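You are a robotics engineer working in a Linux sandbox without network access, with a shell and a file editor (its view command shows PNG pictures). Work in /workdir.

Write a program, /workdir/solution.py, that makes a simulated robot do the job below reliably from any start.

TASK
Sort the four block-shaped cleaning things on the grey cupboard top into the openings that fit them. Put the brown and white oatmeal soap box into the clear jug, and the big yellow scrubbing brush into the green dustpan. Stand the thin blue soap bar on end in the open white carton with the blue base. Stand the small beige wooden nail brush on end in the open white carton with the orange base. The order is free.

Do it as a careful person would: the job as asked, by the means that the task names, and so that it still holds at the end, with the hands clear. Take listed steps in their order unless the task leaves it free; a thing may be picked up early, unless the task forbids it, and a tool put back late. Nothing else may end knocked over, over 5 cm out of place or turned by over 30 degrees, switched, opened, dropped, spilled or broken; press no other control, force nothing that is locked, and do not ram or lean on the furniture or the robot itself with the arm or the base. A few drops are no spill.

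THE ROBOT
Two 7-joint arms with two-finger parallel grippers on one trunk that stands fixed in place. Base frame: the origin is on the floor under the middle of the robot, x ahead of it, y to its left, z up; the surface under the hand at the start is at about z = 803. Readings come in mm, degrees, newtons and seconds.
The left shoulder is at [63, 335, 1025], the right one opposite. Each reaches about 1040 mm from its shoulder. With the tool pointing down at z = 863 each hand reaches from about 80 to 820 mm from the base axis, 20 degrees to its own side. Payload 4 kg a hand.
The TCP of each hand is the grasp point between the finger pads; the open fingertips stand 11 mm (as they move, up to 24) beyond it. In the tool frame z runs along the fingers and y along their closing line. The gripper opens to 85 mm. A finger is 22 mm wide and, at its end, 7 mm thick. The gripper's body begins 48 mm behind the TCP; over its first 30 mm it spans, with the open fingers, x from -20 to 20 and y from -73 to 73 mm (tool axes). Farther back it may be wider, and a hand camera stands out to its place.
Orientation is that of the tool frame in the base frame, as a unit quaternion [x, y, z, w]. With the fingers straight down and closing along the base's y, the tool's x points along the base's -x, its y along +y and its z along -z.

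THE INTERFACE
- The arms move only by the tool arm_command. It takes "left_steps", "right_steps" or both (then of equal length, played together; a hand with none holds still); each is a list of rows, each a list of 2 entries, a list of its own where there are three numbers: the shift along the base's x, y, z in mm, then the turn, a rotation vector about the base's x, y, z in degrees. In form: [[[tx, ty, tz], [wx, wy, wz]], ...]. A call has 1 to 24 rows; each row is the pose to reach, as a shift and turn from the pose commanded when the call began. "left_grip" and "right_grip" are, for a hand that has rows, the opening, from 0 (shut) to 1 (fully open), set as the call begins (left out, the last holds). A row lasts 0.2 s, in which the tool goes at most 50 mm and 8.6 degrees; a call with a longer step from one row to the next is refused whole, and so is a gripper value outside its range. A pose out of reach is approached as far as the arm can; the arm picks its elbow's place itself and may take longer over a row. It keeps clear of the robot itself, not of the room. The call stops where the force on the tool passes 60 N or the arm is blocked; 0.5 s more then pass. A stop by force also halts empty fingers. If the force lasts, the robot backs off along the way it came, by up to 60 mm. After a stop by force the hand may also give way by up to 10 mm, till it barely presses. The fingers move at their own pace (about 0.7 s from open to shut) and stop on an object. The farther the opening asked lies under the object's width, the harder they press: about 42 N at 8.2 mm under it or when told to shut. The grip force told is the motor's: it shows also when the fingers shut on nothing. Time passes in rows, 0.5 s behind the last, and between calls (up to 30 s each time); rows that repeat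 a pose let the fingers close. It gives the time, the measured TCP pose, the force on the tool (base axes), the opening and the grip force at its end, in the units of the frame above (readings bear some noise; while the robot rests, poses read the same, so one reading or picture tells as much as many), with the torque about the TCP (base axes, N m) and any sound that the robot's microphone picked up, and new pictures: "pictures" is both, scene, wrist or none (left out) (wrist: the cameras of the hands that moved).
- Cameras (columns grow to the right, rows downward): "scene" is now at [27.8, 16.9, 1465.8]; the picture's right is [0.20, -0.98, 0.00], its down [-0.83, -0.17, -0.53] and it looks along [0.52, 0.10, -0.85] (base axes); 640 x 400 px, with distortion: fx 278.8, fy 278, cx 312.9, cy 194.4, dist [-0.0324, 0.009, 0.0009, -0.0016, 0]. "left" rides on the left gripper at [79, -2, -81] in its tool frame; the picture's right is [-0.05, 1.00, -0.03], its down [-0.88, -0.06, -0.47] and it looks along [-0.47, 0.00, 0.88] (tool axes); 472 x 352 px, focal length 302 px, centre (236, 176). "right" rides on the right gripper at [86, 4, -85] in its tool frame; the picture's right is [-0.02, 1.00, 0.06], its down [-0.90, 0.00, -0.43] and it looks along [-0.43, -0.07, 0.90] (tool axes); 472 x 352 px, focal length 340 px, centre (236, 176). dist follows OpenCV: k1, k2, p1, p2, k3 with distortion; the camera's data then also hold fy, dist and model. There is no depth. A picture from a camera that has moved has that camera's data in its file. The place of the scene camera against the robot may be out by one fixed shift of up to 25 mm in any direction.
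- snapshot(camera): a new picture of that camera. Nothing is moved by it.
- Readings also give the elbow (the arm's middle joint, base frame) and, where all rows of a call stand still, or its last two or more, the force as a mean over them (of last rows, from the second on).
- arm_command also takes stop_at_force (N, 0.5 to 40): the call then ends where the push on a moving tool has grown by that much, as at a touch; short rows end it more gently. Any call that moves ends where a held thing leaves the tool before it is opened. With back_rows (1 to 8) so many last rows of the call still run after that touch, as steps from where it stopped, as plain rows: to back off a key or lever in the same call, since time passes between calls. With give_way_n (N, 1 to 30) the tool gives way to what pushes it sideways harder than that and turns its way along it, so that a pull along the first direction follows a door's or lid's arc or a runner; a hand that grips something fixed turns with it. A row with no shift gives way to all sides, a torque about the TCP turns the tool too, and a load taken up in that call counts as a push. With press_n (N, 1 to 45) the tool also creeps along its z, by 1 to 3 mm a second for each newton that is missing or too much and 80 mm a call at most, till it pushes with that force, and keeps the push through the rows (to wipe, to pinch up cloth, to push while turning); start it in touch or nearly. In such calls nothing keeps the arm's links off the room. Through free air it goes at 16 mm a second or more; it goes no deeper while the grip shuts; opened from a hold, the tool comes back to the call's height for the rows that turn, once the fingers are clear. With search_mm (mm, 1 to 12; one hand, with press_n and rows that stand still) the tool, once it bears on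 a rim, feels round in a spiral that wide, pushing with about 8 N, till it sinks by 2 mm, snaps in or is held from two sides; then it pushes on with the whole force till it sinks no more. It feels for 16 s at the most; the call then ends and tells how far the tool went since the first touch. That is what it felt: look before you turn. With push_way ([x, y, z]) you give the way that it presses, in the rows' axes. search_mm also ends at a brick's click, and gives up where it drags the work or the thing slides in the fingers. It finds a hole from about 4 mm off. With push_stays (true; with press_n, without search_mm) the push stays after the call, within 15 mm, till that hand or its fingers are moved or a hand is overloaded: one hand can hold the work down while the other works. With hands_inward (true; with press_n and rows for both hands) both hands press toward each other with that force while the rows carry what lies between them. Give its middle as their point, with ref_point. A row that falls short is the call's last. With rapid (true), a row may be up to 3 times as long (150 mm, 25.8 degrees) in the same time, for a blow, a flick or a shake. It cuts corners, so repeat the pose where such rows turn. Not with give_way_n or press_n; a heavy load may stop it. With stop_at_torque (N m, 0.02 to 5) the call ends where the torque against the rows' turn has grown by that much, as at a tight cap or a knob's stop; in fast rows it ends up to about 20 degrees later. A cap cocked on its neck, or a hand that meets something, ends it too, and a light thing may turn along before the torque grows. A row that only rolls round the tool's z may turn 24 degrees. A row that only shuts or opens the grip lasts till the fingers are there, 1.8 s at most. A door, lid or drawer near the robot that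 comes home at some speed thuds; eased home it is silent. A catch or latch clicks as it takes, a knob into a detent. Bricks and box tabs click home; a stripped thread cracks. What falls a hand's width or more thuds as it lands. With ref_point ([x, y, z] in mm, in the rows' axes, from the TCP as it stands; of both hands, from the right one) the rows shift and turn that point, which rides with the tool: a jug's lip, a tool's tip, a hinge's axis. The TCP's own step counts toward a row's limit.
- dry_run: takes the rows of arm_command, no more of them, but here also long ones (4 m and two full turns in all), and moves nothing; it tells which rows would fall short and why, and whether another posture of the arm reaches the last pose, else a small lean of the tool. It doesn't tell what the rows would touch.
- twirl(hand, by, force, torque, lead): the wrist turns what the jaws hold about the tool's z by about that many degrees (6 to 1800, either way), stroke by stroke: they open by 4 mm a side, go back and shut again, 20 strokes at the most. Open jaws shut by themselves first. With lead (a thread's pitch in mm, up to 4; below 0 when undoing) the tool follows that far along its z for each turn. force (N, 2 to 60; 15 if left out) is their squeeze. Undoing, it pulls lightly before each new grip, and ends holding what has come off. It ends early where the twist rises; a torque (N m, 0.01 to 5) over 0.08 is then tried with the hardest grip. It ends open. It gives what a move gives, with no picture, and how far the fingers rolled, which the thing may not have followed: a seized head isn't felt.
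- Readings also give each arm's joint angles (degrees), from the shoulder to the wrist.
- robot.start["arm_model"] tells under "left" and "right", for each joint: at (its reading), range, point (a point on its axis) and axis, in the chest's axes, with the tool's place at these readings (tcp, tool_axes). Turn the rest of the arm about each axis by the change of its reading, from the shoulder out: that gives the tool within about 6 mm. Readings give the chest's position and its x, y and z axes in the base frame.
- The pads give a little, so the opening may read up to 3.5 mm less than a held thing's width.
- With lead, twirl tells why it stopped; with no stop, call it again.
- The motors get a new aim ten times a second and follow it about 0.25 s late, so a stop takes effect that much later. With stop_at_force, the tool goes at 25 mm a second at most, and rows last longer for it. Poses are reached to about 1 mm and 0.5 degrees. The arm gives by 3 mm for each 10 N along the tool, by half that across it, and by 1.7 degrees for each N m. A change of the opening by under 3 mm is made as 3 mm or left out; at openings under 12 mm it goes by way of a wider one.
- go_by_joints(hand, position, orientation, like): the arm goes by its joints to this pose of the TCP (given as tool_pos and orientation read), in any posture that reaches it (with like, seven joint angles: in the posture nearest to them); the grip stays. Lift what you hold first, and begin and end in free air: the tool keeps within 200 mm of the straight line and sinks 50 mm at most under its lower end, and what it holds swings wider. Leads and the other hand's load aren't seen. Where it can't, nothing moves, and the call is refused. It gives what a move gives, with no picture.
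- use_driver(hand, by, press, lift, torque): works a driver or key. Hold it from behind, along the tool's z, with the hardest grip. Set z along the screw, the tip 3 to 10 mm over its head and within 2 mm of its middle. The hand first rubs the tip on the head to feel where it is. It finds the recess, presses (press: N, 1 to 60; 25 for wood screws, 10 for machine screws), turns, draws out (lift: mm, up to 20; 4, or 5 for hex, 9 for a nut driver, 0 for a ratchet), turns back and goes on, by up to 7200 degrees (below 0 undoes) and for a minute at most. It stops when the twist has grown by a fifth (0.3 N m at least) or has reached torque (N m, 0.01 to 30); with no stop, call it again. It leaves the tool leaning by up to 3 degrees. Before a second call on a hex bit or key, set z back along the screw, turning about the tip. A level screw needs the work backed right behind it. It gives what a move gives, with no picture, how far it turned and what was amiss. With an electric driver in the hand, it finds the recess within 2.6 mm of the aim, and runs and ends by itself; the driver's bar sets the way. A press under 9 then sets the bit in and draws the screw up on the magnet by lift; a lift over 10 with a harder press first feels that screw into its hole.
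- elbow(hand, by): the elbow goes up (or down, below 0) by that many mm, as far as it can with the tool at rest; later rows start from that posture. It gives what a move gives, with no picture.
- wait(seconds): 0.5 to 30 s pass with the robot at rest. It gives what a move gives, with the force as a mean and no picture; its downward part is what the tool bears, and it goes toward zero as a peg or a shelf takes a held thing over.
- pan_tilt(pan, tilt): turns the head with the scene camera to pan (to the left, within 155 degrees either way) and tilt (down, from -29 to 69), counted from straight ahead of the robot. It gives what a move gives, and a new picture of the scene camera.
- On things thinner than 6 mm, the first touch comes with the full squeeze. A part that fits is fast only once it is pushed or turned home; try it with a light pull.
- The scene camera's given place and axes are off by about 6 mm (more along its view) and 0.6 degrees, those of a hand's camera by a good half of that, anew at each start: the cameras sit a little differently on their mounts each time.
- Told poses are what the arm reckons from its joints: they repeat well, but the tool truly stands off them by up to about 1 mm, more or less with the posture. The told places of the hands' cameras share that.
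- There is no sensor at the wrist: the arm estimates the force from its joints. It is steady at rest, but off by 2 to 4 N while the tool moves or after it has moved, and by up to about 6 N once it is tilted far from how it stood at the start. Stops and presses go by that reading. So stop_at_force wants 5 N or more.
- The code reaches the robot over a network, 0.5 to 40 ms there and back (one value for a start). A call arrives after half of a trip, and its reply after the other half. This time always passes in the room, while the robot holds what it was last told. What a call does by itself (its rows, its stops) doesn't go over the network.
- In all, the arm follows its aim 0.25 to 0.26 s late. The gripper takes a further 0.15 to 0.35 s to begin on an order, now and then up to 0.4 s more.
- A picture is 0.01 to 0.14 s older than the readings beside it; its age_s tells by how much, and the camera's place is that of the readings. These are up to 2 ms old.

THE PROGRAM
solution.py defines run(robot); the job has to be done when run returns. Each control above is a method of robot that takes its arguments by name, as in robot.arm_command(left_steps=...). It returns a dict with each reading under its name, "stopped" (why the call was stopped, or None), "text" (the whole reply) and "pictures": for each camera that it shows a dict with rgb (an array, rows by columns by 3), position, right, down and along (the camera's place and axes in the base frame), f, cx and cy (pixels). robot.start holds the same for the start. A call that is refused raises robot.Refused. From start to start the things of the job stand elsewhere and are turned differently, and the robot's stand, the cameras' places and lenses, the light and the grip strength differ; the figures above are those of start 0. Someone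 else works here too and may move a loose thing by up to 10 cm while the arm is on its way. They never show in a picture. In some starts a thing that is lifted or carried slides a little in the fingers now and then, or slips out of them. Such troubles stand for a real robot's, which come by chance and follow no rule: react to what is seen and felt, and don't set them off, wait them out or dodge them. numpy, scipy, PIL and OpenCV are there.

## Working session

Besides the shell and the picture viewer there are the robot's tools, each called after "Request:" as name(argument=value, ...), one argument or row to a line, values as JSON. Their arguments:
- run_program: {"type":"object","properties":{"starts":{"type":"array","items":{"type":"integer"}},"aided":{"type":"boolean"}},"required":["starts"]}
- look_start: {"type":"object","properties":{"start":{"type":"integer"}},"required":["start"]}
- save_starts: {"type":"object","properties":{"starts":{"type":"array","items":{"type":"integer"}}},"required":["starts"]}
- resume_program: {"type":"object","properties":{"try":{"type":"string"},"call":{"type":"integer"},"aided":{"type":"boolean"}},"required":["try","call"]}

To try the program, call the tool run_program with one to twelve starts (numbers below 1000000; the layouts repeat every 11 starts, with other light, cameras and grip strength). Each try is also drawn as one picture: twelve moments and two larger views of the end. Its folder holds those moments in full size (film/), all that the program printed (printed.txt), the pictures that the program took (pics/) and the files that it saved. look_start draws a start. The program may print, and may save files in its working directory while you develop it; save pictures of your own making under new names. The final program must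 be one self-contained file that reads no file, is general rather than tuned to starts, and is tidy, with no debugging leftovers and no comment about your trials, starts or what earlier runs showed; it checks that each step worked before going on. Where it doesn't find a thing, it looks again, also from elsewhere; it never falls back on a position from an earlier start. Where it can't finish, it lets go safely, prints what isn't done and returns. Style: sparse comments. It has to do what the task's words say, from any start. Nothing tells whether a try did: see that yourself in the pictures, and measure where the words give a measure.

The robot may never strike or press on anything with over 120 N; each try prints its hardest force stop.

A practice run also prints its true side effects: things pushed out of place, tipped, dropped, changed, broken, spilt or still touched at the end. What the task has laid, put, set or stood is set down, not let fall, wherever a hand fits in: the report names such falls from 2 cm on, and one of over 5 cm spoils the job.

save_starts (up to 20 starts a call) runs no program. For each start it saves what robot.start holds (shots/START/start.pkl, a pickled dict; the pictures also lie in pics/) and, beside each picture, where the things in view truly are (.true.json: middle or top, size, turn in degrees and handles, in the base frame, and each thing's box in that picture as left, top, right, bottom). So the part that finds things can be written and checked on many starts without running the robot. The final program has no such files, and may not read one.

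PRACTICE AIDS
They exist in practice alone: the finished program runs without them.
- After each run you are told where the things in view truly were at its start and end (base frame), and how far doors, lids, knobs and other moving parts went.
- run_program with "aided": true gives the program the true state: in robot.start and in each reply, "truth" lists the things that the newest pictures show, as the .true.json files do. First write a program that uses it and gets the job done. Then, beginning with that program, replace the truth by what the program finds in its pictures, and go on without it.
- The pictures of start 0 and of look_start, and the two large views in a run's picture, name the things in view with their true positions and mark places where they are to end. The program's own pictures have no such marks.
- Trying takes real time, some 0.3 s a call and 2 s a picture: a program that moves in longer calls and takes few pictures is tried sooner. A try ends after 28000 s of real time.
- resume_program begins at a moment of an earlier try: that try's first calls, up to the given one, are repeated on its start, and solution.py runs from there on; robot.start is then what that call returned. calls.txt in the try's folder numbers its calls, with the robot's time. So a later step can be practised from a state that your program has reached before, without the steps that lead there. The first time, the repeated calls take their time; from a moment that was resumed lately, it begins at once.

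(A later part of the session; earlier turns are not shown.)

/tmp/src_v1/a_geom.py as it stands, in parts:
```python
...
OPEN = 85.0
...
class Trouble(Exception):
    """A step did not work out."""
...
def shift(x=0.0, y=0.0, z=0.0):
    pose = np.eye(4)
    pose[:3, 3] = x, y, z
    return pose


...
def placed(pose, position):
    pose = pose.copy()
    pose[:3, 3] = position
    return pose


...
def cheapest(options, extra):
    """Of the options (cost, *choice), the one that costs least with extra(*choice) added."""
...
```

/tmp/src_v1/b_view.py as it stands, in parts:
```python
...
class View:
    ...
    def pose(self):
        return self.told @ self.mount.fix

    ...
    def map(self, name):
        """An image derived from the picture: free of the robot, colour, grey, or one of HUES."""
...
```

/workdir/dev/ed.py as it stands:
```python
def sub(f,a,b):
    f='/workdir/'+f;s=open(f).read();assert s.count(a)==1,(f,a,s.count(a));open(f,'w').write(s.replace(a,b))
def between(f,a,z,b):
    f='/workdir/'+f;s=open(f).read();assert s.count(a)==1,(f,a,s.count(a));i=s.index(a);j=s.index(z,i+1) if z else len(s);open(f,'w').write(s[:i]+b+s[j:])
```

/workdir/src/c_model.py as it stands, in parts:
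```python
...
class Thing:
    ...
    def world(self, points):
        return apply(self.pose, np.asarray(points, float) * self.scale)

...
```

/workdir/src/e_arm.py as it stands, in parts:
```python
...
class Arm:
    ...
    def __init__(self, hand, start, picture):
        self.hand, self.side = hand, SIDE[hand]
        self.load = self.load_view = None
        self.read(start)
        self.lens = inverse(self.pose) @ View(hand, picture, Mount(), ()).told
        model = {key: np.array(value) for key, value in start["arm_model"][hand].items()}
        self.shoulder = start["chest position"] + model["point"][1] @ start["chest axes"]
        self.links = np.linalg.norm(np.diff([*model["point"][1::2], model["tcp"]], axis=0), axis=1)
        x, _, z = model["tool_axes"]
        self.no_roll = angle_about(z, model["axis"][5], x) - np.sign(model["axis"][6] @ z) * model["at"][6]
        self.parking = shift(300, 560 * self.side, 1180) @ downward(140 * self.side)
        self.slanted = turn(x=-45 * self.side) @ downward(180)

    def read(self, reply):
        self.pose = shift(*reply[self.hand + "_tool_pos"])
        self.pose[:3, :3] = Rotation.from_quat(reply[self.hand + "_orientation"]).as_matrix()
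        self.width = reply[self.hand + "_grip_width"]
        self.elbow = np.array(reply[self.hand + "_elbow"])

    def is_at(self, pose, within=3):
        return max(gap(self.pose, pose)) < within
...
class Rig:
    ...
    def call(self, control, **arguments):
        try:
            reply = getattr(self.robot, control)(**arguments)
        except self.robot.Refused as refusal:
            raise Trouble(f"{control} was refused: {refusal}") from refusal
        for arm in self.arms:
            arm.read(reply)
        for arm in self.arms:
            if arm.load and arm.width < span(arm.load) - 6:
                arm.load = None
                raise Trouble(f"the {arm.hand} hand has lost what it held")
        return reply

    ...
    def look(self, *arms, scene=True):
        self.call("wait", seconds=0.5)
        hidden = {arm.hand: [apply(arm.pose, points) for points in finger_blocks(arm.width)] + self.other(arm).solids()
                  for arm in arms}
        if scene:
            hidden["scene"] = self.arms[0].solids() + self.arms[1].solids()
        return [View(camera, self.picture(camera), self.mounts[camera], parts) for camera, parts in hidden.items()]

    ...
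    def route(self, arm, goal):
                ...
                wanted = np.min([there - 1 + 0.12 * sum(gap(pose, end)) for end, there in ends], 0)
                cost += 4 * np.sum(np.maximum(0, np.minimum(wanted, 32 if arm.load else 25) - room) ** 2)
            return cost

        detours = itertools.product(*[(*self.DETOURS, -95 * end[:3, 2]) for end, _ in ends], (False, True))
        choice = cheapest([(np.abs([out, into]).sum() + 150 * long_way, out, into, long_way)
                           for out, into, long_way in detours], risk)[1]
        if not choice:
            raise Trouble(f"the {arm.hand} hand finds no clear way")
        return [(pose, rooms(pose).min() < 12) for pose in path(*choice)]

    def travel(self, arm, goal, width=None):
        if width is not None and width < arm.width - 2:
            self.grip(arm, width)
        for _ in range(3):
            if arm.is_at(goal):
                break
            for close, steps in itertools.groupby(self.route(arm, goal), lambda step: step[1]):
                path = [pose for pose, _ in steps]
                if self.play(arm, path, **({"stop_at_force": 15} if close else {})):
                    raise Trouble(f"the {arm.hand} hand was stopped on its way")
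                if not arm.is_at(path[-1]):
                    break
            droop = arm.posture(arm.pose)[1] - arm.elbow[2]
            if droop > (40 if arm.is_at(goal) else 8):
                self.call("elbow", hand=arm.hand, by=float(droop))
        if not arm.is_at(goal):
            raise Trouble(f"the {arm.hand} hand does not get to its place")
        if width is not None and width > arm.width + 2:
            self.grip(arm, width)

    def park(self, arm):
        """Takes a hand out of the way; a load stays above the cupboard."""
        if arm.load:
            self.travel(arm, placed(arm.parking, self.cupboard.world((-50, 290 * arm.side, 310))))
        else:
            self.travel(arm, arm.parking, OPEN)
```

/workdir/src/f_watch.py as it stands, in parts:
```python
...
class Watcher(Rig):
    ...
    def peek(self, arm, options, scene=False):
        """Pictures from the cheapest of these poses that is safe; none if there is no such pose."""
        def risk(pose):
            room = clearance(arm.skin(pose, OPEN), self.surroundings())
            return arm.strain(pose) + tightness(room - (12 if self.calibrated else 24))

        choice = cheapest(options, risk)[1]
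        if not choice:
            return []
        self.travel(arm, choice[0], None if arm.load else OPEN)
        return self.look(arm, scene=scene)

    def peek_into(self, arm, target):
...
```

```bash
cd /workdir && cat src/a_geom.py src/g_plan.py
```

```text
"""Sorts four cleaning things into the jug, the dustpan and the two cartons.

Things are found by fitting simple solids to pictures from all three cameras. What has to go
in on end is picked from above, passed to the other hand, measured there and lowered upright.
Lengths are in mm, angles in degrees, poses are 4x4 matrices in the base frame.
"""
import functools
import itertools

import cv2
import numpy as np
from scipy import ndimage
from scipy.optimize import least_squares
from scipy.spatial import ConvexHull
from scipy.spatial.transform import Rotation

SIDE = {"left": 1, "right": -1}
OPEN = 85.0
UP = np.array([0.0, 0.0, 1.0])


class Trouble(Exception):
    """A step did not work out."""


# ---------------------------------------------------------------- geometry

def unit(v):
    v = np.asarray(v, float)
    return v / np.maximum(np.linalg.norm(v, axis=-1, keepdims=True), 1e-9)


def shift(x=0.0, y=0.0, z=0.0):
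    pose = np.eye(4)
    pose[:3, 3] = x, y, z
    return pose


def turn(x=0.0, y=0.0, z=0.0):
    pose = np.eye(4)
    pose[:3, :3] = cv2.Rodrigues(np.radians([x, y, z]))[0]
    return pose


def rotvec(pose):
    return Rotation.from_matrix(pose[:3, :3]).as_rotvec(degrees=True)


def inverse(pose):
    back = np.eye(4)
    back[:3, :3] = pose[:3, :3].T
    back[:3, 3] = -pose[:3, 3] @ pose[:3, :3]
    return back


def apply(pose, points):
    return np.asarray(points, float) @ pose[:3, :3].T + pose[:3, 3]


def placed(pose, position):
    pose = pose.copy()
    pose[:3, 3] = position
    return pose


def gap(a, b):
    """Distance and angle between two poses."""
    cosine = (np.sum(a[:3, :3] * b[:3, :3]) - 1) / 2
    return np.linalg.norm(a[:3, 3] - b[:3, 3]), np.degrees(np.arccos(np.clip(cosine, -1, 1)))


def swing(a, b):
    """Rotation vector of the shortest turn from direction a to direction b."""
    axis = np.cross(a, b)
    return unit(axis) * np.degrees(np.arctan2(np.linalg.norm(axis), np.dot(a, b)))


def angle_about(axis, a, b):
    return np.degrees(np.arctan2(np.cross(a, b) @ axis, np.dot(a, b)))


def heading(pose):
    return np.degrees(np.arctan2(pose[1, 0], pose[0, 0]))


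def downward(yaw=0.0, tilt=0.0):
    """Tool pointing down; at yaw 0 its camera is on the robot's side."""
    return turn(z=yaw) @ turn(y=180 + tilt)


def grid(*axes):
    return np.stack(np.meshgrid(*axes, indexing="ij"), -1).reshape(-1, len(axes)).astype(float)


def line(start, goal, step=30.0, long_way=False):
    """Poses from start to goal: the tool's axis swings the shortest way, and the tool rolls about it."""
    tip = swing(start[:3, 2], goal[:3, 2])
    roll = heading(inverse(turn(*tip) @ start) @ goal)
    roll -= np.copysign(360, roll) * long_way
    way = goal[:3, 3] - start[:3, 3]
    count = int(max(np.linalg.norm(way) / step, np.hypot(1.4 * np.linalg.norm(tip), roll) / 7.8)) + 1
    return [placed(turn(*tip * share) @ start @ turn(z=roll * share), start[:3, 3] + way * share)
            for share in np.arange(1, count + 1) / count]


def swept(points, way, step=15):
    """Copies of the points all along a straight way."""
    shares = np.linspace(0, 1, int(np.linalg.norm(way) / step) + 2)
    return (points + shares[:, None, None] * way).reshape(-1, 3)


def cheapest(options, extra):
    """Of the options (cost, *choice), the one that costs least with extra(*choice) added."""
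    best = np.inf, None
    for cost, *choice in sorted(options, key=lambda option: option[0]):
        if cost >= best[0]:
            break
        cost += extra(*choice)
        if cost < best[0]:
            best = cost, choice
    return best


# ---------------------------------------------------------------- planning

APPROACH = 165
END_DEPTH = {SOAP: 19, NAIL: 25, BAR: 19}
LEANS, ROLLS = range(-48, 49, 12), (0, -9, 9, -18, 18, -26, 26)
HAND_OVER_COST, SET_DOWN_COST = 4, 14


def grip_at(point, approach, closing, width, depth, lean):
    """Tool pose whose fingers enter a thing at this point and go this deep, leaning in the plane of the pads."""
    pose = shift(*point)
    pose[:3, :3] = np.transpose([np.cross(closing, approach), closing, approach])
    return pose @ turn(y=lean) @ shift(z=depth - fingertip(width))


def end_grips(name, thing):
    """Ways to hold a thing by its end: (cost, tool pose in its frame)."""
    length, _, thickness = thing.shape.handle[1] * thing.scale
    behind = 15 * (GOALS[name] == JUG)
    return [((lean / 22) ** 2, grip_at((-length / 2 - behind, 0, 0), (1, 0, 0), UP, thickness,
                                       END_DEPTH[name] + behind / np.cos(np.radians(lean)), lean))
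            for lean in (0, -10, 10, -20, 20, -30, 30, -40, 40)]


def bite(load):
    """How far the fingertips reach past the load's nearer end."""
    return (load.shape.handle[1, 0] / 2 - abs(load.local((0, 0, fingertip(span(load))))[0])) * load.scale


def top_grips(thing):
    """Ways to take a lying thing from above: (cost, tool pose in its frame, opening)."""
    middle, size = thing.shape.handle * thing.scale
    up = thing.pose[2, :3]
    tall = np.abs(up).argmax()
    down = -np.sign(up[tall]) * np.eye(3)[tall]
    floor = (thing.shape.corners @ up).min() * thing.scale + 1.3
    depth = min(19, size[tall] - 4) if tall else 5
    for across, along in itertools.permutations({0, 1, 2} - {tall}):
        width = size[across]
        if width > 70:
            continue
        tips = grid((-11, 11), (-width / 2 - 7, width / 2 + 7), [fingertip(width)])
        offsets = [offset for offset in (0, -10, 10, -20, 20, -30, 30) if abs(offset) <= max(0, size[along] / 2 - 9)]
        for sense, offset, lean, roll in itertools.product((1, -1), offsets, LEANS, ROLLS):
            point = middle + down * (depth - size[tall] / 2) + offset * np.eye(3)[along]
            rolled = turn(*roll * np.eye(3)[along])[:3, :3]
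            grip = grip_at(point, rolled @ down, sense * rolled[:, across], width, 12, lean)
            lift = max(0, floor - (apply(grip, tips) @ up).min())
            grip = grip @ shift(z=-lift / max(0.3, -grip[:3, 2] @ up))
            bites = (apply(grip, tips * (1, width / (width + 14), 1)) - middle) @ down
            if min(bites[::2].max(), bites[1::2].max()) > min(0, 14 - size[tall] / 2):
                cost = (lean / 24) ** 2 + abs(roll) / 4 + (offset / 14) ** 2
                slant = 24 * np.tan(np.radians(abs(roll)))
                yield cost, grip, min(OPEN, width + slant + 18)
                yield cost + 1, grip, min(OPEN, width + slant + 9)


def passable(load, grip):
    """The like grips by which the other hand can take a load, those farthest from the holding hand first."""
    holder = hand_at(inverse(load.pose), span(load))
    width = span(load.moved(inverse(grip))) + 20
    choices = []
    for mirror in (np.eye(4), turn(x=180), turn(y=180), turn(z=180)):
        taker = hand_at(mirror @ grip, width)
        ahead = taker.pose[:3, 2]
        if ahead @ holder.pose[:3, 2] < 0.2 and holder.clearance(swept(taker.skin, -30 * ahead)) > 4:
            choices.append(taker.pose)
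    return sorted(choices, key=lambda pose: -np.linalg.norm(apply(pose, (0, 0, -100)) - holder.world((50, 0, -100))))


class Planner(Watcher):
    """Chooses hands, grips and places by their cost: infinite for what cannot be done."""

    def lowering(self, arm, load, pose, name, goal):
        """Cost of lowering a load to this pose, and the tool's poses above it, at the entry, and where it lets go."""
        container, holding = self.things.get(goal), inverse(load.pose)
        start = container.shape.high[2] + 22 if goal in NARROW else 110
        twist = fall = 0
        if goal == BLUE:
            # The bar enters along the mouth's longer side; turned inside, it lets the fingers go deeper.
            skew = (angle_about(UP, container.pose[:3, 1], pose[:3, 1]) + 90) % 180 - 90
            twist = np.clip(skew, -25, 25) - skew
        above = placed(turn(z=twist) @ pose, pose[:3, 3] + UP * start) @ holding
        cost = arm.strain(pose @ holding, above) + abs(twist) / 60
        if np.isinf(cost):
            return cost, None
        hand = hand_at(np.eye(4), span(load) + 4).skin
        if container:
            fingers = apply(pose @ holding, hand)
            fingers = fingers[fingers[:, 2] < container.corners[:, 2].max() + 5]
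            margin = 0.5 if goal in CARTONS else 2.5
            fall = next((z + 1 for z in range(90, -1, -1) if container.clearance(fingers + UP * z, 3) < margin), 0)
            play = container.clearance(load.moved(pose).skin)
            if play < 1 or fall > (70 if goal in CARTONS else 40):
                return np.inf, None
            cost += fall / 12 + max(0, fall - (48 if goal in CARTONS else 17)) / 2
            cost += max(0, 6 - play) * (0.2 if twist else 0.7)
        skin, end = np.r_[hand, load.skin], shift(z=fall) @ pose @ holding
        way = np.r_[swept(apply(above, skin), UP * (fall - start)), apply(end, skin)]
        room = min(clearance(way, self.fixtures + self.besides(name, goal)),
                   self.cupboard.clearance(apply(end, hand) + UP * 16))
        return cost + tightness(room), (above, shift(z=-48) @ above, end if fall else shift(z=-4) @ end)

    def plan_stow(self, arm, load, name):
        """Cost and pose, in its container, for a load held like this."""
        goal, holding = GOALS[name], inverse(load.pose)
        container = self.things[goal]
        rest = min(load.shape.rests if goal == PAN else ON_END, key=lambda way: (way @ holding)[2, 2])
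        if (rest @ holding)[2, 2] > -0.6:
            return np.inf, None
        rest = shift(z=FLOOR) @ resting(load.shape, rest, load.scale)
        if goal == JUG:
            knuckles = apply(rest @ holding, (0, 0, -32))
            rest = shift(*np.clip(-knuckles[:2], -8, 8)) @ rest
        if goal == PAN:
            options = [(abs(np.cos(np.radians(yaw))) + abs(x - 42) / 15 + abs(y) / 15, shift(x, y) @ turn(z=yaw) @ rest)
                       for yaw in range(0, 360, 15) for x in (20, 42, 62) for y in (0, -20, 20)]
        else:
            options = [(0, turn(z=yaw) @ rest) for yaw in np.arange(0, 360, 22.5 if goal == JUG else 7.5)]
        return cheapest(options, lambda spot: self.lowering(arm, load, container.pose @ spot, name, goal)[0])

    def plan_set_down(self, arm, name):
        """Pose on a free part of the cupboard that both hands reach."""
        load = arm.load
        rest = min(load.shape.rests, key=lambda way: (way @ inverse(load.pose))[2, 2])
        options = []
        for spot in self.cupboard.world(grid(np.arange(-140, 81, 20), np.arange(-320, 321, 20), [0])):
            room = min([110] + [thing.clearance([spot + 2 * UP, spot + 40 * UP], 110) for thing in self.besides(name)])
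            if room > 35:
                cost = (110 - room) / 6 + np.linalg.norm(spot[:2] - (400, 0)) / 40
                options += [(cost, shift(*spot) @ turn(z=yaw) @ resting(load.shape, rest, load.scale))
                            for yaw in range(0, 360, 45)]
        return cheapest(options, lambda pose: self.lowering(arm, load, pose, name, None)[0]
                        + gap(arm.held().pose, pose)[1] / 180)

    def plan_end_grip(self, arm, name, thing):
        if name not in END_DEPTH:
            return np.inf, None
        return cheapest(end_grips(name, thing), lambda grip: self.plan_stow(arm, thing.moved(inverse(grip)), name)[0])

    def plan_meeting(self, giver, grips):
        """Pose of the load, and the taker's grip, at which both hands are at ease."""
        taker, holding, spot = self.other(giver), inverse(giver.load.pose), self.meeting_place()
        options = []
        for rank, grip in enumerate(grips):
            aligned = turn(*swing(unit(grip[:3, 2] - holding[:3, 2]), (0, giver.side, 0)))
            for pitch, roll, rise in itertools.product(range(0, 360, 15), (0, -20, 20), (0, 35, 80, 135)):
                pose = shift(*spot + UP * rise) @ turn(x=roll) @ turn(y=pitch) @ aligned
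                level = 2 + (pose @ grip)[2, 2] + (pose @ holding)[2, 2]
                options.append((rank // 2 + 2 * level + abs(roll) / 20 + rise / 20, pose, grip))

        def effort(pose, grip):
            stands = [(arm, pose @ tool @ shift(z=back))
                      for arm, tool in ((giver, holding), (taker, grip)) for back in (0, -100)]
            cost = sum(arm.strain(tool) for arm, tool in stands) / 2
            if np.isinf(cost):
                return cost
            points = np.concatenate([hand_at(tool, 60).skin for _, tool in stands] + [giver.load.moved(pose).skin])
            return cost + tightness(clearance(points, self.surroundings()) - 10)

        return cheapest(options, effort)[1]

    def plan_hand_over(self, arm, name, cost):
        """A meeting of the hands, if that beats going on at this cost or if the load has nearly slid out."""
        passed_cost, grip = self.plan_end_grip(self.other(arm), name, arm.load)
        if passed_cost + HAND_OVER_COST < cost or name in END_DEPTH and bite(arm.load) < END_DEPTH[name] - 11:
            return self.plan_meeting(arm, passable(arm.load, *(grip or end_grips(name, arm.load)[0][1:])))
        return None

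    def reaching(self, arm, name, grip, width):
        """Cost of reaching for a lying thing with this grip, and of lifting it out."""
        thing = self.things[name]
        hand = hand_at(thing.pose @ grip, width)
        back = -hand.pose[:3, 2]
        cost = arm.strain(hand.pose, hand.pose @ shift(z=-APPROACH))
        obstacles = self.fixtures + self.besides(name)
        if np.isinf(cost) or back[2] < 0.5 or clearance(hand.skin, obstacles) < 1.5:
            return np.inf
        lifted = swept(thing.skin + 5 * back, APPROACH * back)
        if clearance(lifted, obstacles) < min(4, clearance(thing.skin, obstacles) - 1):
            return np.inf
        return cost + tightness(clearance(swept(hand.skin, APPROACH * back), obstacles))

    def plan_pick(self, name):
        """The arm, grip and opening from which the rest of the way is easiest."""
        thing = self.things[name]
        passes = {arm: self.plan_end_grip(self.other(arm), name, thing) for arm in self.arms}
        least = min(cost for cost, _ in passes.values()) if name in END_DEPTH else 0
        if np.isinf(least):
            raise Trouble(f"no hand can get it into the {GOALS[name]}")
        handicap = {arm: min(SET_DOWN_COST, cost - least) * (name in END_DEPTH) for arm, (cost, _) in passes.items()}

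        def effort(arm, grip, width):
            cost = self.reaching(arm, name, grip, width)
            if np.isinf(cost) or thing.clearance(hand_at(thing.pose @ grip, width).skin) < 1.5:
                return np.inf
            load, end_grip = squared(thing.moved(inverse(grip))), passes[arm][1]
            if end_grip and passable(load, end_grip[0]):
                return cost
            return cost + np.clip(self.plan_stow(arm, load, name)[0] - least, 0, SET_DOWN_COST) - handicap[arm]

        return cheapest([(cost + handicap[arm], arm, grip, width)
                         for cost, grip, width in top_grips(thing) for arm in self.arms], effort)[1]

    def ways_out(self, name):
        """The best straight slides that bring a hemmed-in thing into the open: (cost, way)."""
        thing, obstacles = self.things[name], self.fixtures + self.besides(name)
        least, ways = min(2, clearance(thing.skin, obstacles) - 2), []
        for yaw, length in itertools.product(range(0, 360, 15), (45, 75, 105, 135)):
            way = apply(turn(z=yaw), (length, 0, 0))
            from_edge = -self.cupboard.clearance([thing.position + way - 200 * UP])
            if from_edge > 60 and clearance(swept(thing.skin, way), obstacles) > least:
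                ways.append((length / 30 - clearance(swept(thing.skin + way, 120 * UP, 40), obstacles) / 4, way))
        return sorted(ways, key=lambda option: option[0])[:8]

    def plan_drag(self, name):
        """An arm, the pose of its shut fingers on top of a thing, and the way to slide it."""
        thing, obstacles = self.things[name], self.fixtures + self.besides(name)
        ways, options = self.ways_out(name), []
        for yaw, tilt, roll, share in itertools.product(range(0, 360, 20), (5, 20, 35, 50), (0, 90, 180, 270), (0, 0.55)):
            hand = hand_at(downward(yaw, tilt) @ turn(z=roll), 0)
            tip = hand.corners[hand.corners[:, 2] < hand.corners[:, 2].min() + 0.5].mean(0)
            spot = thing.position + share * (thing.corners[np.argmin(thing.corners @ hand.pose[:3, 2])] - thing.position)
            hand.pose[:3, 3] = np.r_[spot[:2], thing.corners[:, 2].max()] - tip
            if clearance(hand.skin, obstacles + [self.cupboard]) > 1.5:
                options += [(cost + (tilt / 30) ** 2 + 8 * share, arm, hand.pose, way)
                            for cost, way in ways for arm in self.arms]

        def effort(arm, pose, way):
            back, skin = -APPROACH * pose[:3, 2], hand_at(pose, 0).skin
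            cost = arm.strain(*(shift(*offset) @ pose for offset in (back, 0 * way, way, way + back)))
            if np.isinf(cost):
                return cost
            return cost + tightness(clearance(np.r_[swept(skin, way), swept(np.r_[skin, skin + way], back)], obstacles))

        return cheapest(options, effort)[1]
```

```bash
cd /workdir && cat > dev/qstat.py <<'E'
import re,glob,sys,numpy as np
for d in sorted(sum((glob.glob(f'runs/{a}_*') for a in sys.argv[1:]),[])):
    Q={'l':[],'r':[]};P={'l':[],'r':[]};ne=0
    for l in open(d+'/log.txt'):
        m=re.search(r'\. (\w+) ([lr]) .*?\} \[(.*?)\].* q \[(.*?)\]',l)
        if not m: continue
        q=list(map(int,m[4].split())); p=list(map(float,m[3].split())); Q[m[2]].append(q); ne+=m[1]=='elbow'
        if abs(abs(p[1])-560)<4: P[m[2]].append(q[2])
    if Q['l'] and Q['r']: print(d[5:],ne,*[f"{h}: q1 {np.min(Q[h],0)[0]}..{np.max(Q[h],0)[0]} q2min {np.min(Q[h],0)[1]} q3 {np.min(Q[h],0)[2]}..{np.max(Q[h],0)[2]} park {min(P[h])}..{max(P[h])} |" for h in 'lr'])
E
python dev/qstat.py 018 019 020 021 022; cat src/c_model.py | sed -n 1,209p
```

```text
018_start34 3 l: q1 -35..57 q2min -14 q3 -50..31 park 10..31 | r: q1 -71..55 q2min -20 q3 -69..40 park -29..40 |
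018_start35 4 l: q1 -37..64 q2min 0 q3 -82..47 park 8..47 | r: q1 -37..84 q2min -31 q3 -19..93 park 8..93 |
018_start36 2 l: q1 -33..53 q2min -7 q3 -64..37 park 11..37 | r: q1 -81..41 q2min -2 q3 -62..37 park -41..37 |
018_start37 1 l: q1 -33..54 q2min 1 q3 -33..38 park 12..38 | r: q1 -48..38 q2min -17 q3 -83..11 park -4..11 |
018_start38 4 l: q1 -52..58 q2min -10 q3 -68..58 park -9..58 | r: q1 -66..31 q2min -5 q3 -63..24 park -24..20 |
018_start39 1 l: q1 -47..43 q2min -3 q3 -85..35 park 12..35 | r: q1 -18..58 q2min 2 q3 -23..44 park 28..44 |
018_start40 10 l: q1 -58..52 q2min -16 q3 -97..34 park -15..34 | r: q1 -174..-84 q2min -47 q3 -151..-49 park -118..-49 |
018_start41 4 l: q1 -62..45 q2min -6 q3 -70..21 park -20..21 | r: q1 -12..117 q2min -26 q3 -13..100 park 35..82 |
018_start42 1 l: q1 -19..65 q2min 2 q3 -21..40 park 27..40 | r: q1 -15..120 q2min -10 q3 -14..121 park 30..92 |
018_start43 2 l: q1 -62..61 q2min -3 q3 -70..38 park -19..38 | r: q1 -54..92 q2min -8 q3 -51..84 park -11..84 |
018_start44 1 l: q1 -25..64 q2min -9 q3 -68..36 park 27..36 | r: q1 -57..54 q2min -3 q3 -57..41 park -14..41 |
019_start16 1 l: q1 -61..70 q2min -14 q3 -90..44 park -10..44 | r: q1 -22..61 q2min -1 q3 -23..54 park 23..44 |
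019_start36 4 l: q1 -52..57 q2min -6 q3 -90..20 park -9..20 | r: q1 -80..41 q2min -2 q3 -65..37 park -40..37 |
019_start41 2 l: q1 -55..47 q2min -6 q3 -83..15 park -7..15 | r: q1 -5..121 q2min -25 q3 -6..85 park 42..85 |
019_start43 2 l: q1 -21..78 q2min -4 q3 -16..48 park 25..48 | r: q1 -55..97 q2min -29 q3 -54..95 park -12..95 |
019_start45 2 l: q1 -31..60 q2min -12 q3 -53..39 park 15..39 | r: q1 -53..62 q2min -17 q3 -68..47 park -9..47 |
019_start46 9 l: q1 -176..57 q2min -48 q3 -159..36 park -121..36 | r: q1 -37..165 q2min -18 q3 -35..154 park 8..125 |
019_start47 1 l: q1 -42..40 q2min -4 q3 -41..24 park 2..24 | r: q1 -81..32 q2min -2 q3 -74..29 park -41..22 |
019_start48 1 l: q1 -52..64 q2min 2 q3 -32..33 park -8..33 | r: q1 -42..52 q2min -18 q3 -78..40 park 2..40 |
019_start49 2 l: q1 -176..63 q2min -42 q3 -154..67 park -120..67 | r: q1 -38..56 q2min 1 q3 -44..53 park 7..48 |
019_start50 1 l: q1 -65..39 q2min -7 q3 -64..39 park -23..39 | r: q1 -54..36 q2min 2 q3 -55..15 park -11..15 |
020_start49 1 l: q1 -37..78 q2min -32 q3 -35..93 park 8..93 | r: q1 -2..79 q2min 0 q3 -3..70 park 45..70 |
021_start41 4 l: q1 -55..44 q2min -5 q3 -90..11 park -4..11 | r: q1 -1..86 q2min -24 q3 -4..77 park 46..77 |
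022_start43 25 l: q1 -53..176 q2min -61 q3 -92..153 park -10..152 | r: q1 -54..73 q2min 2 q3 -54..59 park -11..59 |
# ---------------------------------------------------------------- shapes

def ring(length, width, corner, z):
    """A level rounded rectangle, anticlockwise."""
    angles = np.radians([a + b for a in (0, 90, 180, 270) for b in (0, 30, 60, 90)])
    signs = np.repeat([(1, 1), (-1, 1), (-1, -1), (1, -1)], 4, 0)
    xy = signs * [length / 2 - corner, width / 2 - corner] + corner * np.c_[np.cos(angles), np.sin(angles)]
    return np.c_[xy, np.full(16, float(z))]


def circle(radius, z, first=0, last=360, step=15):
    angles = np.radians(np.arange(first, last + 1, step))
    return np.c_[radius * np.cos(angles), radius * np.sin(angles), np.full(len(angles), float(z))]


def closed(points):
    return np.r_[points, points[:1]]


def block(length, width, low, high, corner, edge):
    return np.concatenate([ring(length - 2 * inset, width - 2 * inset, max(corner - inset, 0.5), z)
                           for inset, rise in ((edge, 0), (0.3 * edge, 0.3 * edge), (0, edge))
                           for z in (low + rise, high - rise)])


BALL = unit(np.delete(grid(*[(-1, 0, 1)] * 3), 13, 0))


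def tube(a, b, radius):
    return np.r_[BALL * radius + a, BALL * radius + b]


class Shape:
    """Convex solids, each with the cue that shows its outline, and lines drawn on them.

    A line is (cue, points, the side it is seen from). `rests` are the ways the shape can lie,
    `handle` is the box (middle, size) that the fingers take, `hollow` the room in a container.
    """

    def __init__(self, solids, lines=(), rests=(np.eye(4),), period=360, handle=None, hollow=None, hides=True):
        self.solids, self.lines, self.rests, self.period, self.hides = solids, lines, rests, period, hides
        self.corners = np.concatenate([points for _, points in solids])
        self.low, self.high = self.corners.min(0), self.corners.max(0)
        self.handle = np.array(handle or ((0, 0, 0), self.high - self.low), float)
        self.planes = [bounding_planes(points) for _, points in solids]
        self.hollow = None if hollow is None else Shape([(None, hollow)])

    def skin(self):
        spots = np.concatenate([surface_points(points) for _, points in self.solids])
        return spots[self.distance(spots) < 1]

    def distance(self, points):
        """A lower bound of each point's distance from the shape, negative inside it."""
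        columns = np.ascontiguousarray(points.T, np.float32)
        outside = np.min([(normals @ columns - offsets[:, None]).max(0) for normals, offsets in self.planes], 0)
        return np.maximum(outside, -self.hollow.distance(points)) if self.hollow else outside


def surface_points(points):
    spacing = np.clip(np.ptp(points, axis=0).max() / 6, 6, 20)
    spots = []
    for a, b, c in points[ConvexHull(points).simplices]:
        steps = np.linspace(0, 1, int(1.5 * np.linalg.norm([b - a, c - a, c - b], axis=1).max() / spacing) + 2)
        shares = grid(steps, steps)
        spots.append(a + shares[shares.sum(1) < 1.001] @ [b - a, c - a])
    spots = np.concatenate(spots)
    return np.r_[points, spots[np.unique(np.round(spots / spacing), axis=0, return_index=True)[1]]]


def bounding_planes(points):
    """Planes (normals, offsets) that enclose the points: their larger faces and a few diagonals."""
    hull = ConvexHull(points)
    a, b, c = points[hull.simplices].transpose(1, 0, 2)
    areas = np.linalg.norm(np.cross(b - a, c - a), axis=1)
    normals = list(BALL[np.count_nonzero(BALL, axis=1) < 3])
    for normal in hull.equations[areas > 0.08 * areas.max(), :3]:
        if np.max(np.array(normals) @ normal) < 0.995:
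            normals.append(normal)
    normals = np.array(normals, np.float32)
    return normals, (points @ normals.T).max(0).astype(np.float32)


def scrubber_plate():
    half = [(81, 3), (74, 11), (55, 27), (40, 31.5), (0, 29), (-74, 23), (-81, 17)]
    return mirrored(*[(x, y, z) for x, y in half for z in (-18, -6)])


def jug_rim():
    return closed(np.r_[circle(58.5, 145.5, -140, 140, 10), [(-69, 7, 145.5), (-71, 0, 145.5), (-69, -7, 145.5)]])


def carton(length, width):
    """A carton whose neck leaves this much room."""
    mouth = ring(44.5, 49.5, 3, 120.5) - (0, 2.3, 0)
    neck = grid((-length / 2, length / 2), (-width / 2, width / 2), (0, 118))
    return Shape([("plain", np.r_[ring(58, 58, 3, 0), ring(61.5, 60.5, 3, 78), mouth]), (None, neck * (1.15, 1.12, 1))],
                 [("hole", closed(mouth), UP)], period=90, hollow=neck * (1, 1, 4) - 100 * UP)


def mirrored(*points):
    return np.array([(x, side * y, z) for x, y, z in points for side in (-1, 1)], float)


def boxes(*spans):
    return Shape([(None, grid(*span)) for span in spans])


BAR, NAIL, SOAP, SCRUBBER = "blue soap bar", "nail brush", "soap box", "scrubbing brush"
JUG, PAN, BLUE, ORANGE = "jug", "dustpan", "blue carton", "orange carton"
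GOALS = {SCRUBBER: PAN, SOAP: JUG, NAIL: ORANGE, BAR: BLUE}
CARTONS = (BLUE, ORANGE)
NARROW = (JUG, *CARTONS)
FLOOR = 3.5
ON_END = (turn(y=90), turn(y=-90))
ON_ANY_FACE = (np.eye(4), turn(x=90), turn(x=-90), turn(x=180)) + ON_END

SHAPES = {
    PAN: Shape([("green", mirrored((-44.5, 121, 0), (-43.5, 121.5, 47.5), (12, 121, 48),
                                   (126, 123, 9.5), (126, 123, 0))),
                ("green", tube((-40, 0, 47), (-159, 0, 47), 12)),
                (None, grid((-50, -28), (-12, 12), (40, 64))),
                (None, mirrored((126, 123, 0), (126, 123, 12), (171.5, 123, 3), (171.5, 123, 0)))],
               [("hole", closed(ring(45.5, 245, 1, 2) + (149, 0, 0)), UP)],
               hollow=grid((-28, 126), (-116, 116), (-100, 400)), hides=False),
    SCRUBBER: Shape([("yellow", scrubber_plate()),
                     ("yellow", tube((-55, 0, 32.5), (38, 0, 32.5), (12, 14.5, 9.7))),
                     ("yellow", tube((42, 0, 29), (57.5, 0, -6), (10, 12, 10))),
                     ("yellow", tube((-64.5, 0, 24), (-65, 0, -6), (10, 12, 10))),
                     (None, block(150, 50, -42, -18, 15, 1))],
                    rests=(np.eye(4), turn(x=105), turn(x=-105), turn(x=78), turn(x=-78)),
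                    handle=((-5, 0, 33), (80, 25.5, 19))),
    BLUE: carton(41, 52),
    ORANGE: carton(50, 46),
    BAR: Shape([("blue", block(58, 43, -4.5, 4.5, 3, 2.5))], rests=ON_ANY_FACE, period=180),
    NAIL: Shape([("warm", block(96, 36.5, -3, 17, 11, 4)), (None, block(82, 28, -17, -3, 8, 1))],
                rests=ON_ANY_FACE),
    SOAP: Shape([("plain", np.concatenate([ring(*size, 2, side * z) for side in (-1, 1)
                                           for *size, z in ((90.5, 62, 15.5), (70, 39, 17))]))],
                [("warm", closed(np.r_[[(-45, -10, 16), (-45, -29.5, 15.5), (45, -29.5, 15.5), (45, -10, 16)],
                                       circle(18, 17, 195, 345, 30)[::-1] + (0, -4.5, 0)]), UP)],
                rests=ON_ANY_FACE),
    JUG: Shape([("plain", np.r_[circle(50.5, 0), circle(60.5, 145.5)]),
                (None, grid((50, 102), (-11, 11), (25, 140))),
                (None, np.r_[jug_rim()[-6:], [(-55, 0, 105)]])],
               [("rim", jug_rim(), UP), ("plain", circle(50, 1.5), UP)],
               hollow=np.r_[circle(39, -100), circle(73.4, 400)], hides=False),
}

CUPBOARD = Shape([(None, grid((-220, 200), (-400, 400), (-800, 0)))],
                 [("crack", np.array([(-202, 400, -2), (-202, -400, -2.0)]), UP),
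                  ("plain", np.array([(-220.5, 400, -2.5), (-220.5, -400, -2.5)]), UP),
                  ("plain", np.array([(-200, -400, 0), (199, -400, 0), (199, 400, 0), (-200, 400, 0.0)]), UP)])
# Around the cupboard, in its frame: wall, window sill, window, and the cabinet to its right.
ROOM = boxes(((203, 400), (-1500, 1500), (-800, 270)), ((161, 400), (-1500, 1500), (247, 283)),
             ((270, 400), (-1500, 1500), (270, 1500)), ((-300, 203), (-1400, -570), (-800, 100)))
UNSEEN = boxes(((-1500, 1500), (-1500, 1500), (-1500, 150)))
TRUNK = boxes(((-200, 110), (-110, 110), (700, 1600)), ((-20, 140), (250, 410), (700, 1100)),
              ((-20, 140), (-410, -250), (700, 1100)))


class Thing:
    def __init__(self, shape, pose, scale=1.0):
        self.shape, self.pose, self.scale = shape, pose, scale
        self.score = self.support = 0.0

    def moved(self, pose):
        return Thing(self.shape, pose, self.scale)

    @property
    def position(self):
        return self.pose[:3, 3]

    @property
    def corners(self):
        return self.world(self.shape.corners)

    @property
    def skin(self):
        return self.world(self.shape.skin)

    def world(self, points):
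        return apply(self.pose, np.asarray(points, float) * self.scale)

    def local(self, points):
        return apply(inverse(self.pose), points) / self.scale

    def solids(self):
        return [self.world(points) for _, points in self.shape.solids]

    def clearance(self, points, most=40.0):
        """How near the points come to the thing, counted up to `most`."""
        local = self.local(points)
        local = local[np.all((local > self.shape.low - most) & (local < self.shape.high + most), axis=1)]
        return min(most, self.shape.distance(local).min() * self.scale) if len(local) else most

    def contains(self, other):
        spots = self.local(other.skin)
        return np.mean(self.shape.hollow.distance(spots) < 8) > 0.9 and spots[:, 2].min() < 30

    def opens_under(self, point):
        return self.shape.hollow.distance(self.local([point]))[0] < 30

    def overlaps(self, other):
        return min(self.clearance(other.skin), other.clearance(self.skin)) < -8

    def strays(self, other):
        """The farthest that any corner lies from its place in another pose of the same thing."""
        return np.linalg.norm(self.corners - other.corners, axis=1).max()
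```

```bash
cd /workdir && ls runs/019_start46 runs/019_start46/film; head -5 runs/018_start40/log.txt; cat fk; cat dev/fake.py
```

```text
runs/019_start46:
calls.txt
film
film.png
log.txt
pics
printed.txt
shots.pkl
solution.py
state.pkl

runs/019_start46/film:
00_0s.png
01_38s.png
02_94s.png
03_172s.png
04_224s.png
05_302s.png
06_367s.png
07_407s.png
08_471s.png
09_562s.png
10_618s.png
11_689s.png
   0.0 survey dustpan scrubbing brush blue carton orange carton blue soap bar nail brush soap box jug
   4.4   . arm_c l 19 {} [ 300.  560. 1180.] w 85.1 F [ 0. -2.  1.] q [-12   2  34  80  -2  98  86] 
   8.7   . arm_c r 19 {} [ 300. -560. 1180.] w 85.1 F [ 0. -1.  0.] q [-87   6 -49  78   5  98  79] 
  17.6   . arm_c l 18 {} [ 405.   84. 1140.] w 85.1 F [-1. -2.  1.] q [ 35  12  -9  77  11  88 111] 
  21.2   . arm_c l 10 {} [ 503.  131. 1115.] w 85.1 F [-2. -4.  1.] q [ 34  30   5  55  11 102  61] 
#!/bin/bash
export OMP_NUM_THREADS=1 OPENBLAS_NUM_THREADS=1; cd /workdir
(python dev/fake.py "range(0,6)" > /tmp/f1 2>&1 &  python dev/fake.py "range(6,11)" > /tmp/f2 2>&1; wait); cat /tmp/f1 /tmp/f2 | sed -E 's/ ln-?0 / /g; s/ rl-?0 / /g; s/ c0.0//g; s/ \([0-9]s\)//g; s/ tw0//g; s/M\[[^]]* ([0-9]+)\]/M\1/g'
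# kinematic stand-in for the robot: planning only
exec(open('/workdir/dev/off.py').read())
ST=pickle.load(open('/workdir/shots/0/start.pkl','rb'))
Arm.has_slid=lambda s,v:not s.load_view
class FR:
    start=ST
    class Refused(Exception):pass
class Fake(Sorter):
    def __init__(s,top,poses):
        super().__init__(FR);s.set_cupboard(Thing(CUPBOARD,top));s.calibrated=True;s.unsure=False
        s.things={n:Thing(SHAPES[n],p@shift(0,2.3) if n in CARTONS else p) for n,p in poses.items()};s.log=[];s.rows=0
        for a in s.arms:a.pose=a.parking
    def call(s,*a,**k):return {}
    def look(s,*a,**k):return [1]
    def play(s,arm,path,**o):arm.pose=path[-1];arm.elbow=np.array([0,0,2000.]);s.rows+=len(path)+3.5;return False
    def grip(s,arm,w):arm.width=w;s.rows+=7
    def close_on(s,arm,thing):
        l=squared(thing.moved(inverse(arm.pose)@thing.pose));arm.width=span(l);return l
    def hand_over(s,g,p,*a):s.log.append(f'M{np.round(s.cupboard.local(p[:3,3])).astype(int)}'.replace('  ',' '));super().hand_over(g,p,*a)
    def route(s,*a):
        r=super().route(*a);n=sum(c for _,c in r)
        if n:s.log.append(f'close{n}')
        return r
    def recheck(s,*a):pass
    def survey(s,*a):
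        for a in s.arms:s.park(a)
    def drag(s,n,arm,pose,way):
        s.log.append(f'DRAG{np.linalg.norm(way):.0f}t{np.degrees(np.arccos(-pose[2,2])):.0f}');super().drag(n,arm,pose,way);s.things[n]=s.things[n].moved(shift(*way)@s.things[n].pose)
    def let_go(s,arm,*a):arm.load=None;return True
    def take_stock(s,*a):pass
    def measure(s,*a):return 0
    def check_stowed(s,arm,name):
        v=s.peek_into(arm,s.things[GOALS[name]].position+UP*120)
        if not v:s.log.append('NOPEEK')
    def plan_pick(s,name):
        t=time.time();r=super().plan_pick(name)
        if not r:s.log.append(f'nopick{time.time()-t:.0f}s');return
        a,g,w=r;T=s.things[name].pose@g
        s.log.append(f'{name[:4]}:{a.hand[0]} ln{np.degrees(np.arcsin(T[2,0])):.0f} rl{np.degrees(np.arcsin(T[2,1])):.0f} c{s.reaching(a,name,g,w):.1f} ({time.time()-t:.0f}s)');return a,g,w
    def lower(s,arm,name,goal,pose):
        c,a=s.lowering(arm,arm.load,pose,name,goal);T=pose@inverse(arm.load.pose);b=f'{a[2][2,3]-T[2,3]:.0f} tw{gap(a[0],T)[1]:.0f}'
        s.log.append(f'{"SETDOWN" if not goal else ">"}{arm.hand[0]} ln{np.degrees(np.arcsin(T[2,0])):.0f} c{c:.1f} f{b};');return super().lower(arm,name,goal,pose)
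def trial(top,poses,tag):
    f=Fake(top,poses);t=time.time()
    for n in list(GOALS)*2:
        if n in f.done:continue
        try:f.sort(n)
        except Trouble as e:
            f.log.append(f'TROUBLE {n} {e};')
            if f.in_hand(n):break
    print(tag,'OK' if len(f.done)==4 else 'FAIL',f'{time.time()-t:.0f}s cpu {f.rows/5:.0f}s',' '.join(f.log),flush=True);return f
if __name__=='__main__' and len(sys.argv)>1 and sys.argv[0].endswith('fake.py'):
    for k in eval(sys.argv[1]):trial(*pickle.load(open(f'/workdir/dev/layout{k}.pkl','rb')),k)
```

View /workdir/runs/019_start46/film.png

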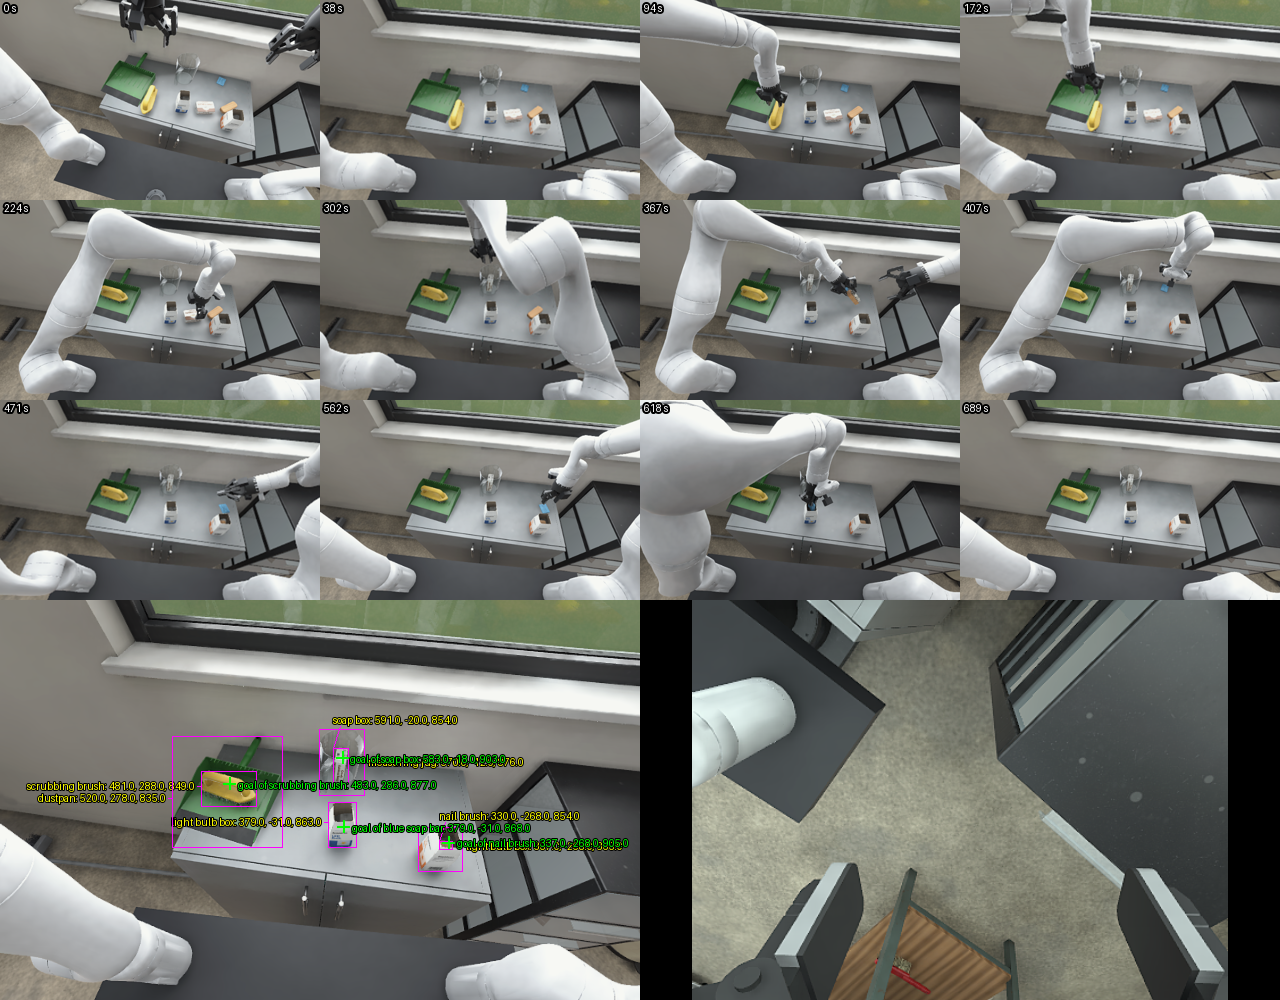

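```bash
cd /workdir && python - <<'E'
exec(open('/workdir/dev/ed.py').read())
sub('src/a_geom.py','''    """A step did not work out."""
''','''    """A step did not work out."""


class OutOfReach(Trouble):
    """A hand cannot get to a pose."""
''')
sub('src/e_arm.py','shift(300, 560 * self.side, 1180)','shift(390, 640 * self.side, 1180)')
sub('src/e_arm.py','''        self.elbow = np.array(reply[self.hand + "_elbow"])
''','''        self.elbow = np.array(reply[self.hand + "_elbow"])
        self.joints = [float(angle) for angle in reply[self.hand + "_joint angles"]]
''')
sub('src/e_arm.py','raise Trouble(f"the {arm.hand} hand finds no clear way")','raise OutOfReach(f"the {arm.hand} hand finds no clear way")')
sub('src/e_arm.py','raise Trouble(f"the {arm.hand} hand does not get to its place")','raise OutOfReach(f"the {arm.hand} hand does not get to its place")')
between('src/e_arm.py','    def park(self, arm):',None,'''    def park(self, arm):
        """Takes a hand out of the way; a load stays above the cupboard."""
        if arm.load:
            self.travel(arm, placed(arm.parking, self.cupboard.world((-30, 290 * arm.side, 310))))
        else:
            self.travel(arm, arm.parking, OPEN)
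        if abs(arm.joints[2]) > 80:
            self.unwind(arm)

    def unwind(self, arm):
        """Turns back an upper arm that has wound toward the shoulder's limit; the tool keeps its pose."""
        sweep, lift, twist, bend, _, wrist, roll = arm.joints
        with contextlib.suppress(OutOfReach):
            self.call("go_by_joints", hand=arm.hand, position=arm.pose[:3, 3].tolist(),
                      orientation=Rotation.from_matrix(arm.pose[:3, :3]).as_quat().tolist(),
                      like=[sweep - twist, abs(lift), 0, bend, 0, wrist, roll])
''')
sub('src/e_arm.py','raise Trouble(f"{control} was refused','raise OutOfReach(f"{control} was refused')
sub('src/a_geom.py','import functools\n','import contextlib\nimport functools\n')
sub('src/f_watch.py','''        choice = cheapest(options, risk)[1]
        if not choice:
            return []
        self.travel(arm, choice[0], None if arm.load else OPEN)
        return self.look(arm, scene=scene)
''','''        if choice := cheapest(options, risk)[1]:
            with contextlib.suppress(OutOfReach):
                self.travel(arm, *choice, None if arm.load else OPEN)
                return self.look(arm, scene=scene)
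        return []
''')
sub('src/f_watch.py','none if there is no such pose','none if the hand gets to no such pose')
E
sed -i 's/abs(abs(p\[1\])-560)<4/abs(abs(p[1])-640)<4/' dev/qstat.py
python build.py log && ./fk; grep -n -E "^ *(4[0-9]{2}\.|36[0-9]\.)" runs/022_start43/calls.txt | head -3;  head -3 runs/022_start43/calls.txt; grep -n "433\." runs/022_start43/calls.txt
```

```text
0 OK 26s cpu 251s scru:l >l f-4; soap:r rl-9 c0.2 M115 >l ln-10 c1.2 f14; nail:l ln12 c0.2 M115 >r c3.9 f47; blue:l c0.1 M115 >r c4.3 f46 tw13;
1 OK 21s cpu 243s scru:l >l f-4; soap:r ln-12 M115 >l c1.2 f15; nail:l ln12 M115 close1 >r ln-30 c9.5 f46; close1 blue:r M115 >l c4.3 f46 tw13;
2 OK 25s cpu 241s scru:l >l f-4; soap:l M115 >r ln-20 c2.5 f18; nail:r ln-12 c0.1 M85 >l ln10 c4.0 f48; blue:l ln-24 M120 >r c4.3 f46 tw13;
3 OK 18s cpu 239s scru:l >l f-4; soap:r M115 >l ln-10 c1.2 f14; nail:l ln12 M115 >r ln-30 c5.0 f46; blue:r M115 >l ln10 c5.3 f48 tw20;
4 OK 20s cpu 234s scru:l >l f-4; soap:r ln12 rl9 c0.5 M115 >l c1.2 f15; nail:l M115 >r c3.9 f47; blue:r ln-12 M115 >l c4.3 f46 tw12;
5 OK 18s cpu 250s scru:l >l f-4; soap:l M115 >r ln-10 c1.2 f14; nail:l M115 >r ln-20 c6.6 f46; blue:r ln-12 c0.1 M115 >l ln-10 c4.9 f48 tw20;
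6 OK 22s cpu 235s scru:l >l f-4; soap:l M115 >r ln-10 c1.2 f14; nail:r M115 >l c3.9 f47; blue:l c0.6 M115 >r ln-10 c9.7 f56;
7 OK 18s cpu 257s scru:l >l f-4; soap:l M115 >r ln-10 c1.2 f14; nail:l M115 >r ln-30 c5.0 f46; blue:l M115 >r c4.3 f46 tw13;
8 OK 24s cpu 239s scru:l >l f-4; soap:r M115 >l c1.2 f15; nail:r ln-11 rl18 c4.2 M115 >l c3.9 f47; blue:l M115 >r ln-30 c10.9 f58;
9 OK 15s cpu 262s scru:l >l f-4; soap:l M85 close1 >r ln-20 c4.3 f18; nail:l ln12 M85 >r ln-20 c7.0 f49; blue:l ln12 M85 >r ln-20 c10.3 f57;
10 OK 22s cpu 251s scru:l >l f-4; soap:l M85 >r ln-20 c2.5 f18; nail:r ln-12 M120 >l c3.9 f47; blue:l ln24 c1.4 M120 >r c4.3 f46 tw13;
1 4.4 s arm_command
2 8.7 s arm_command
3 9.8 s pan_tilt
229:229 433.5 s arm_command
```

```bash
cd /workdir && grep -E " 39[4-7]\." runs/022_start43/calls.txt
```

```text
209 394.4 s arm_command
210 395.9 s arm_command
211 396.9 s wait
212 396.9 s snapshot
213 397.0 s snapshot
```

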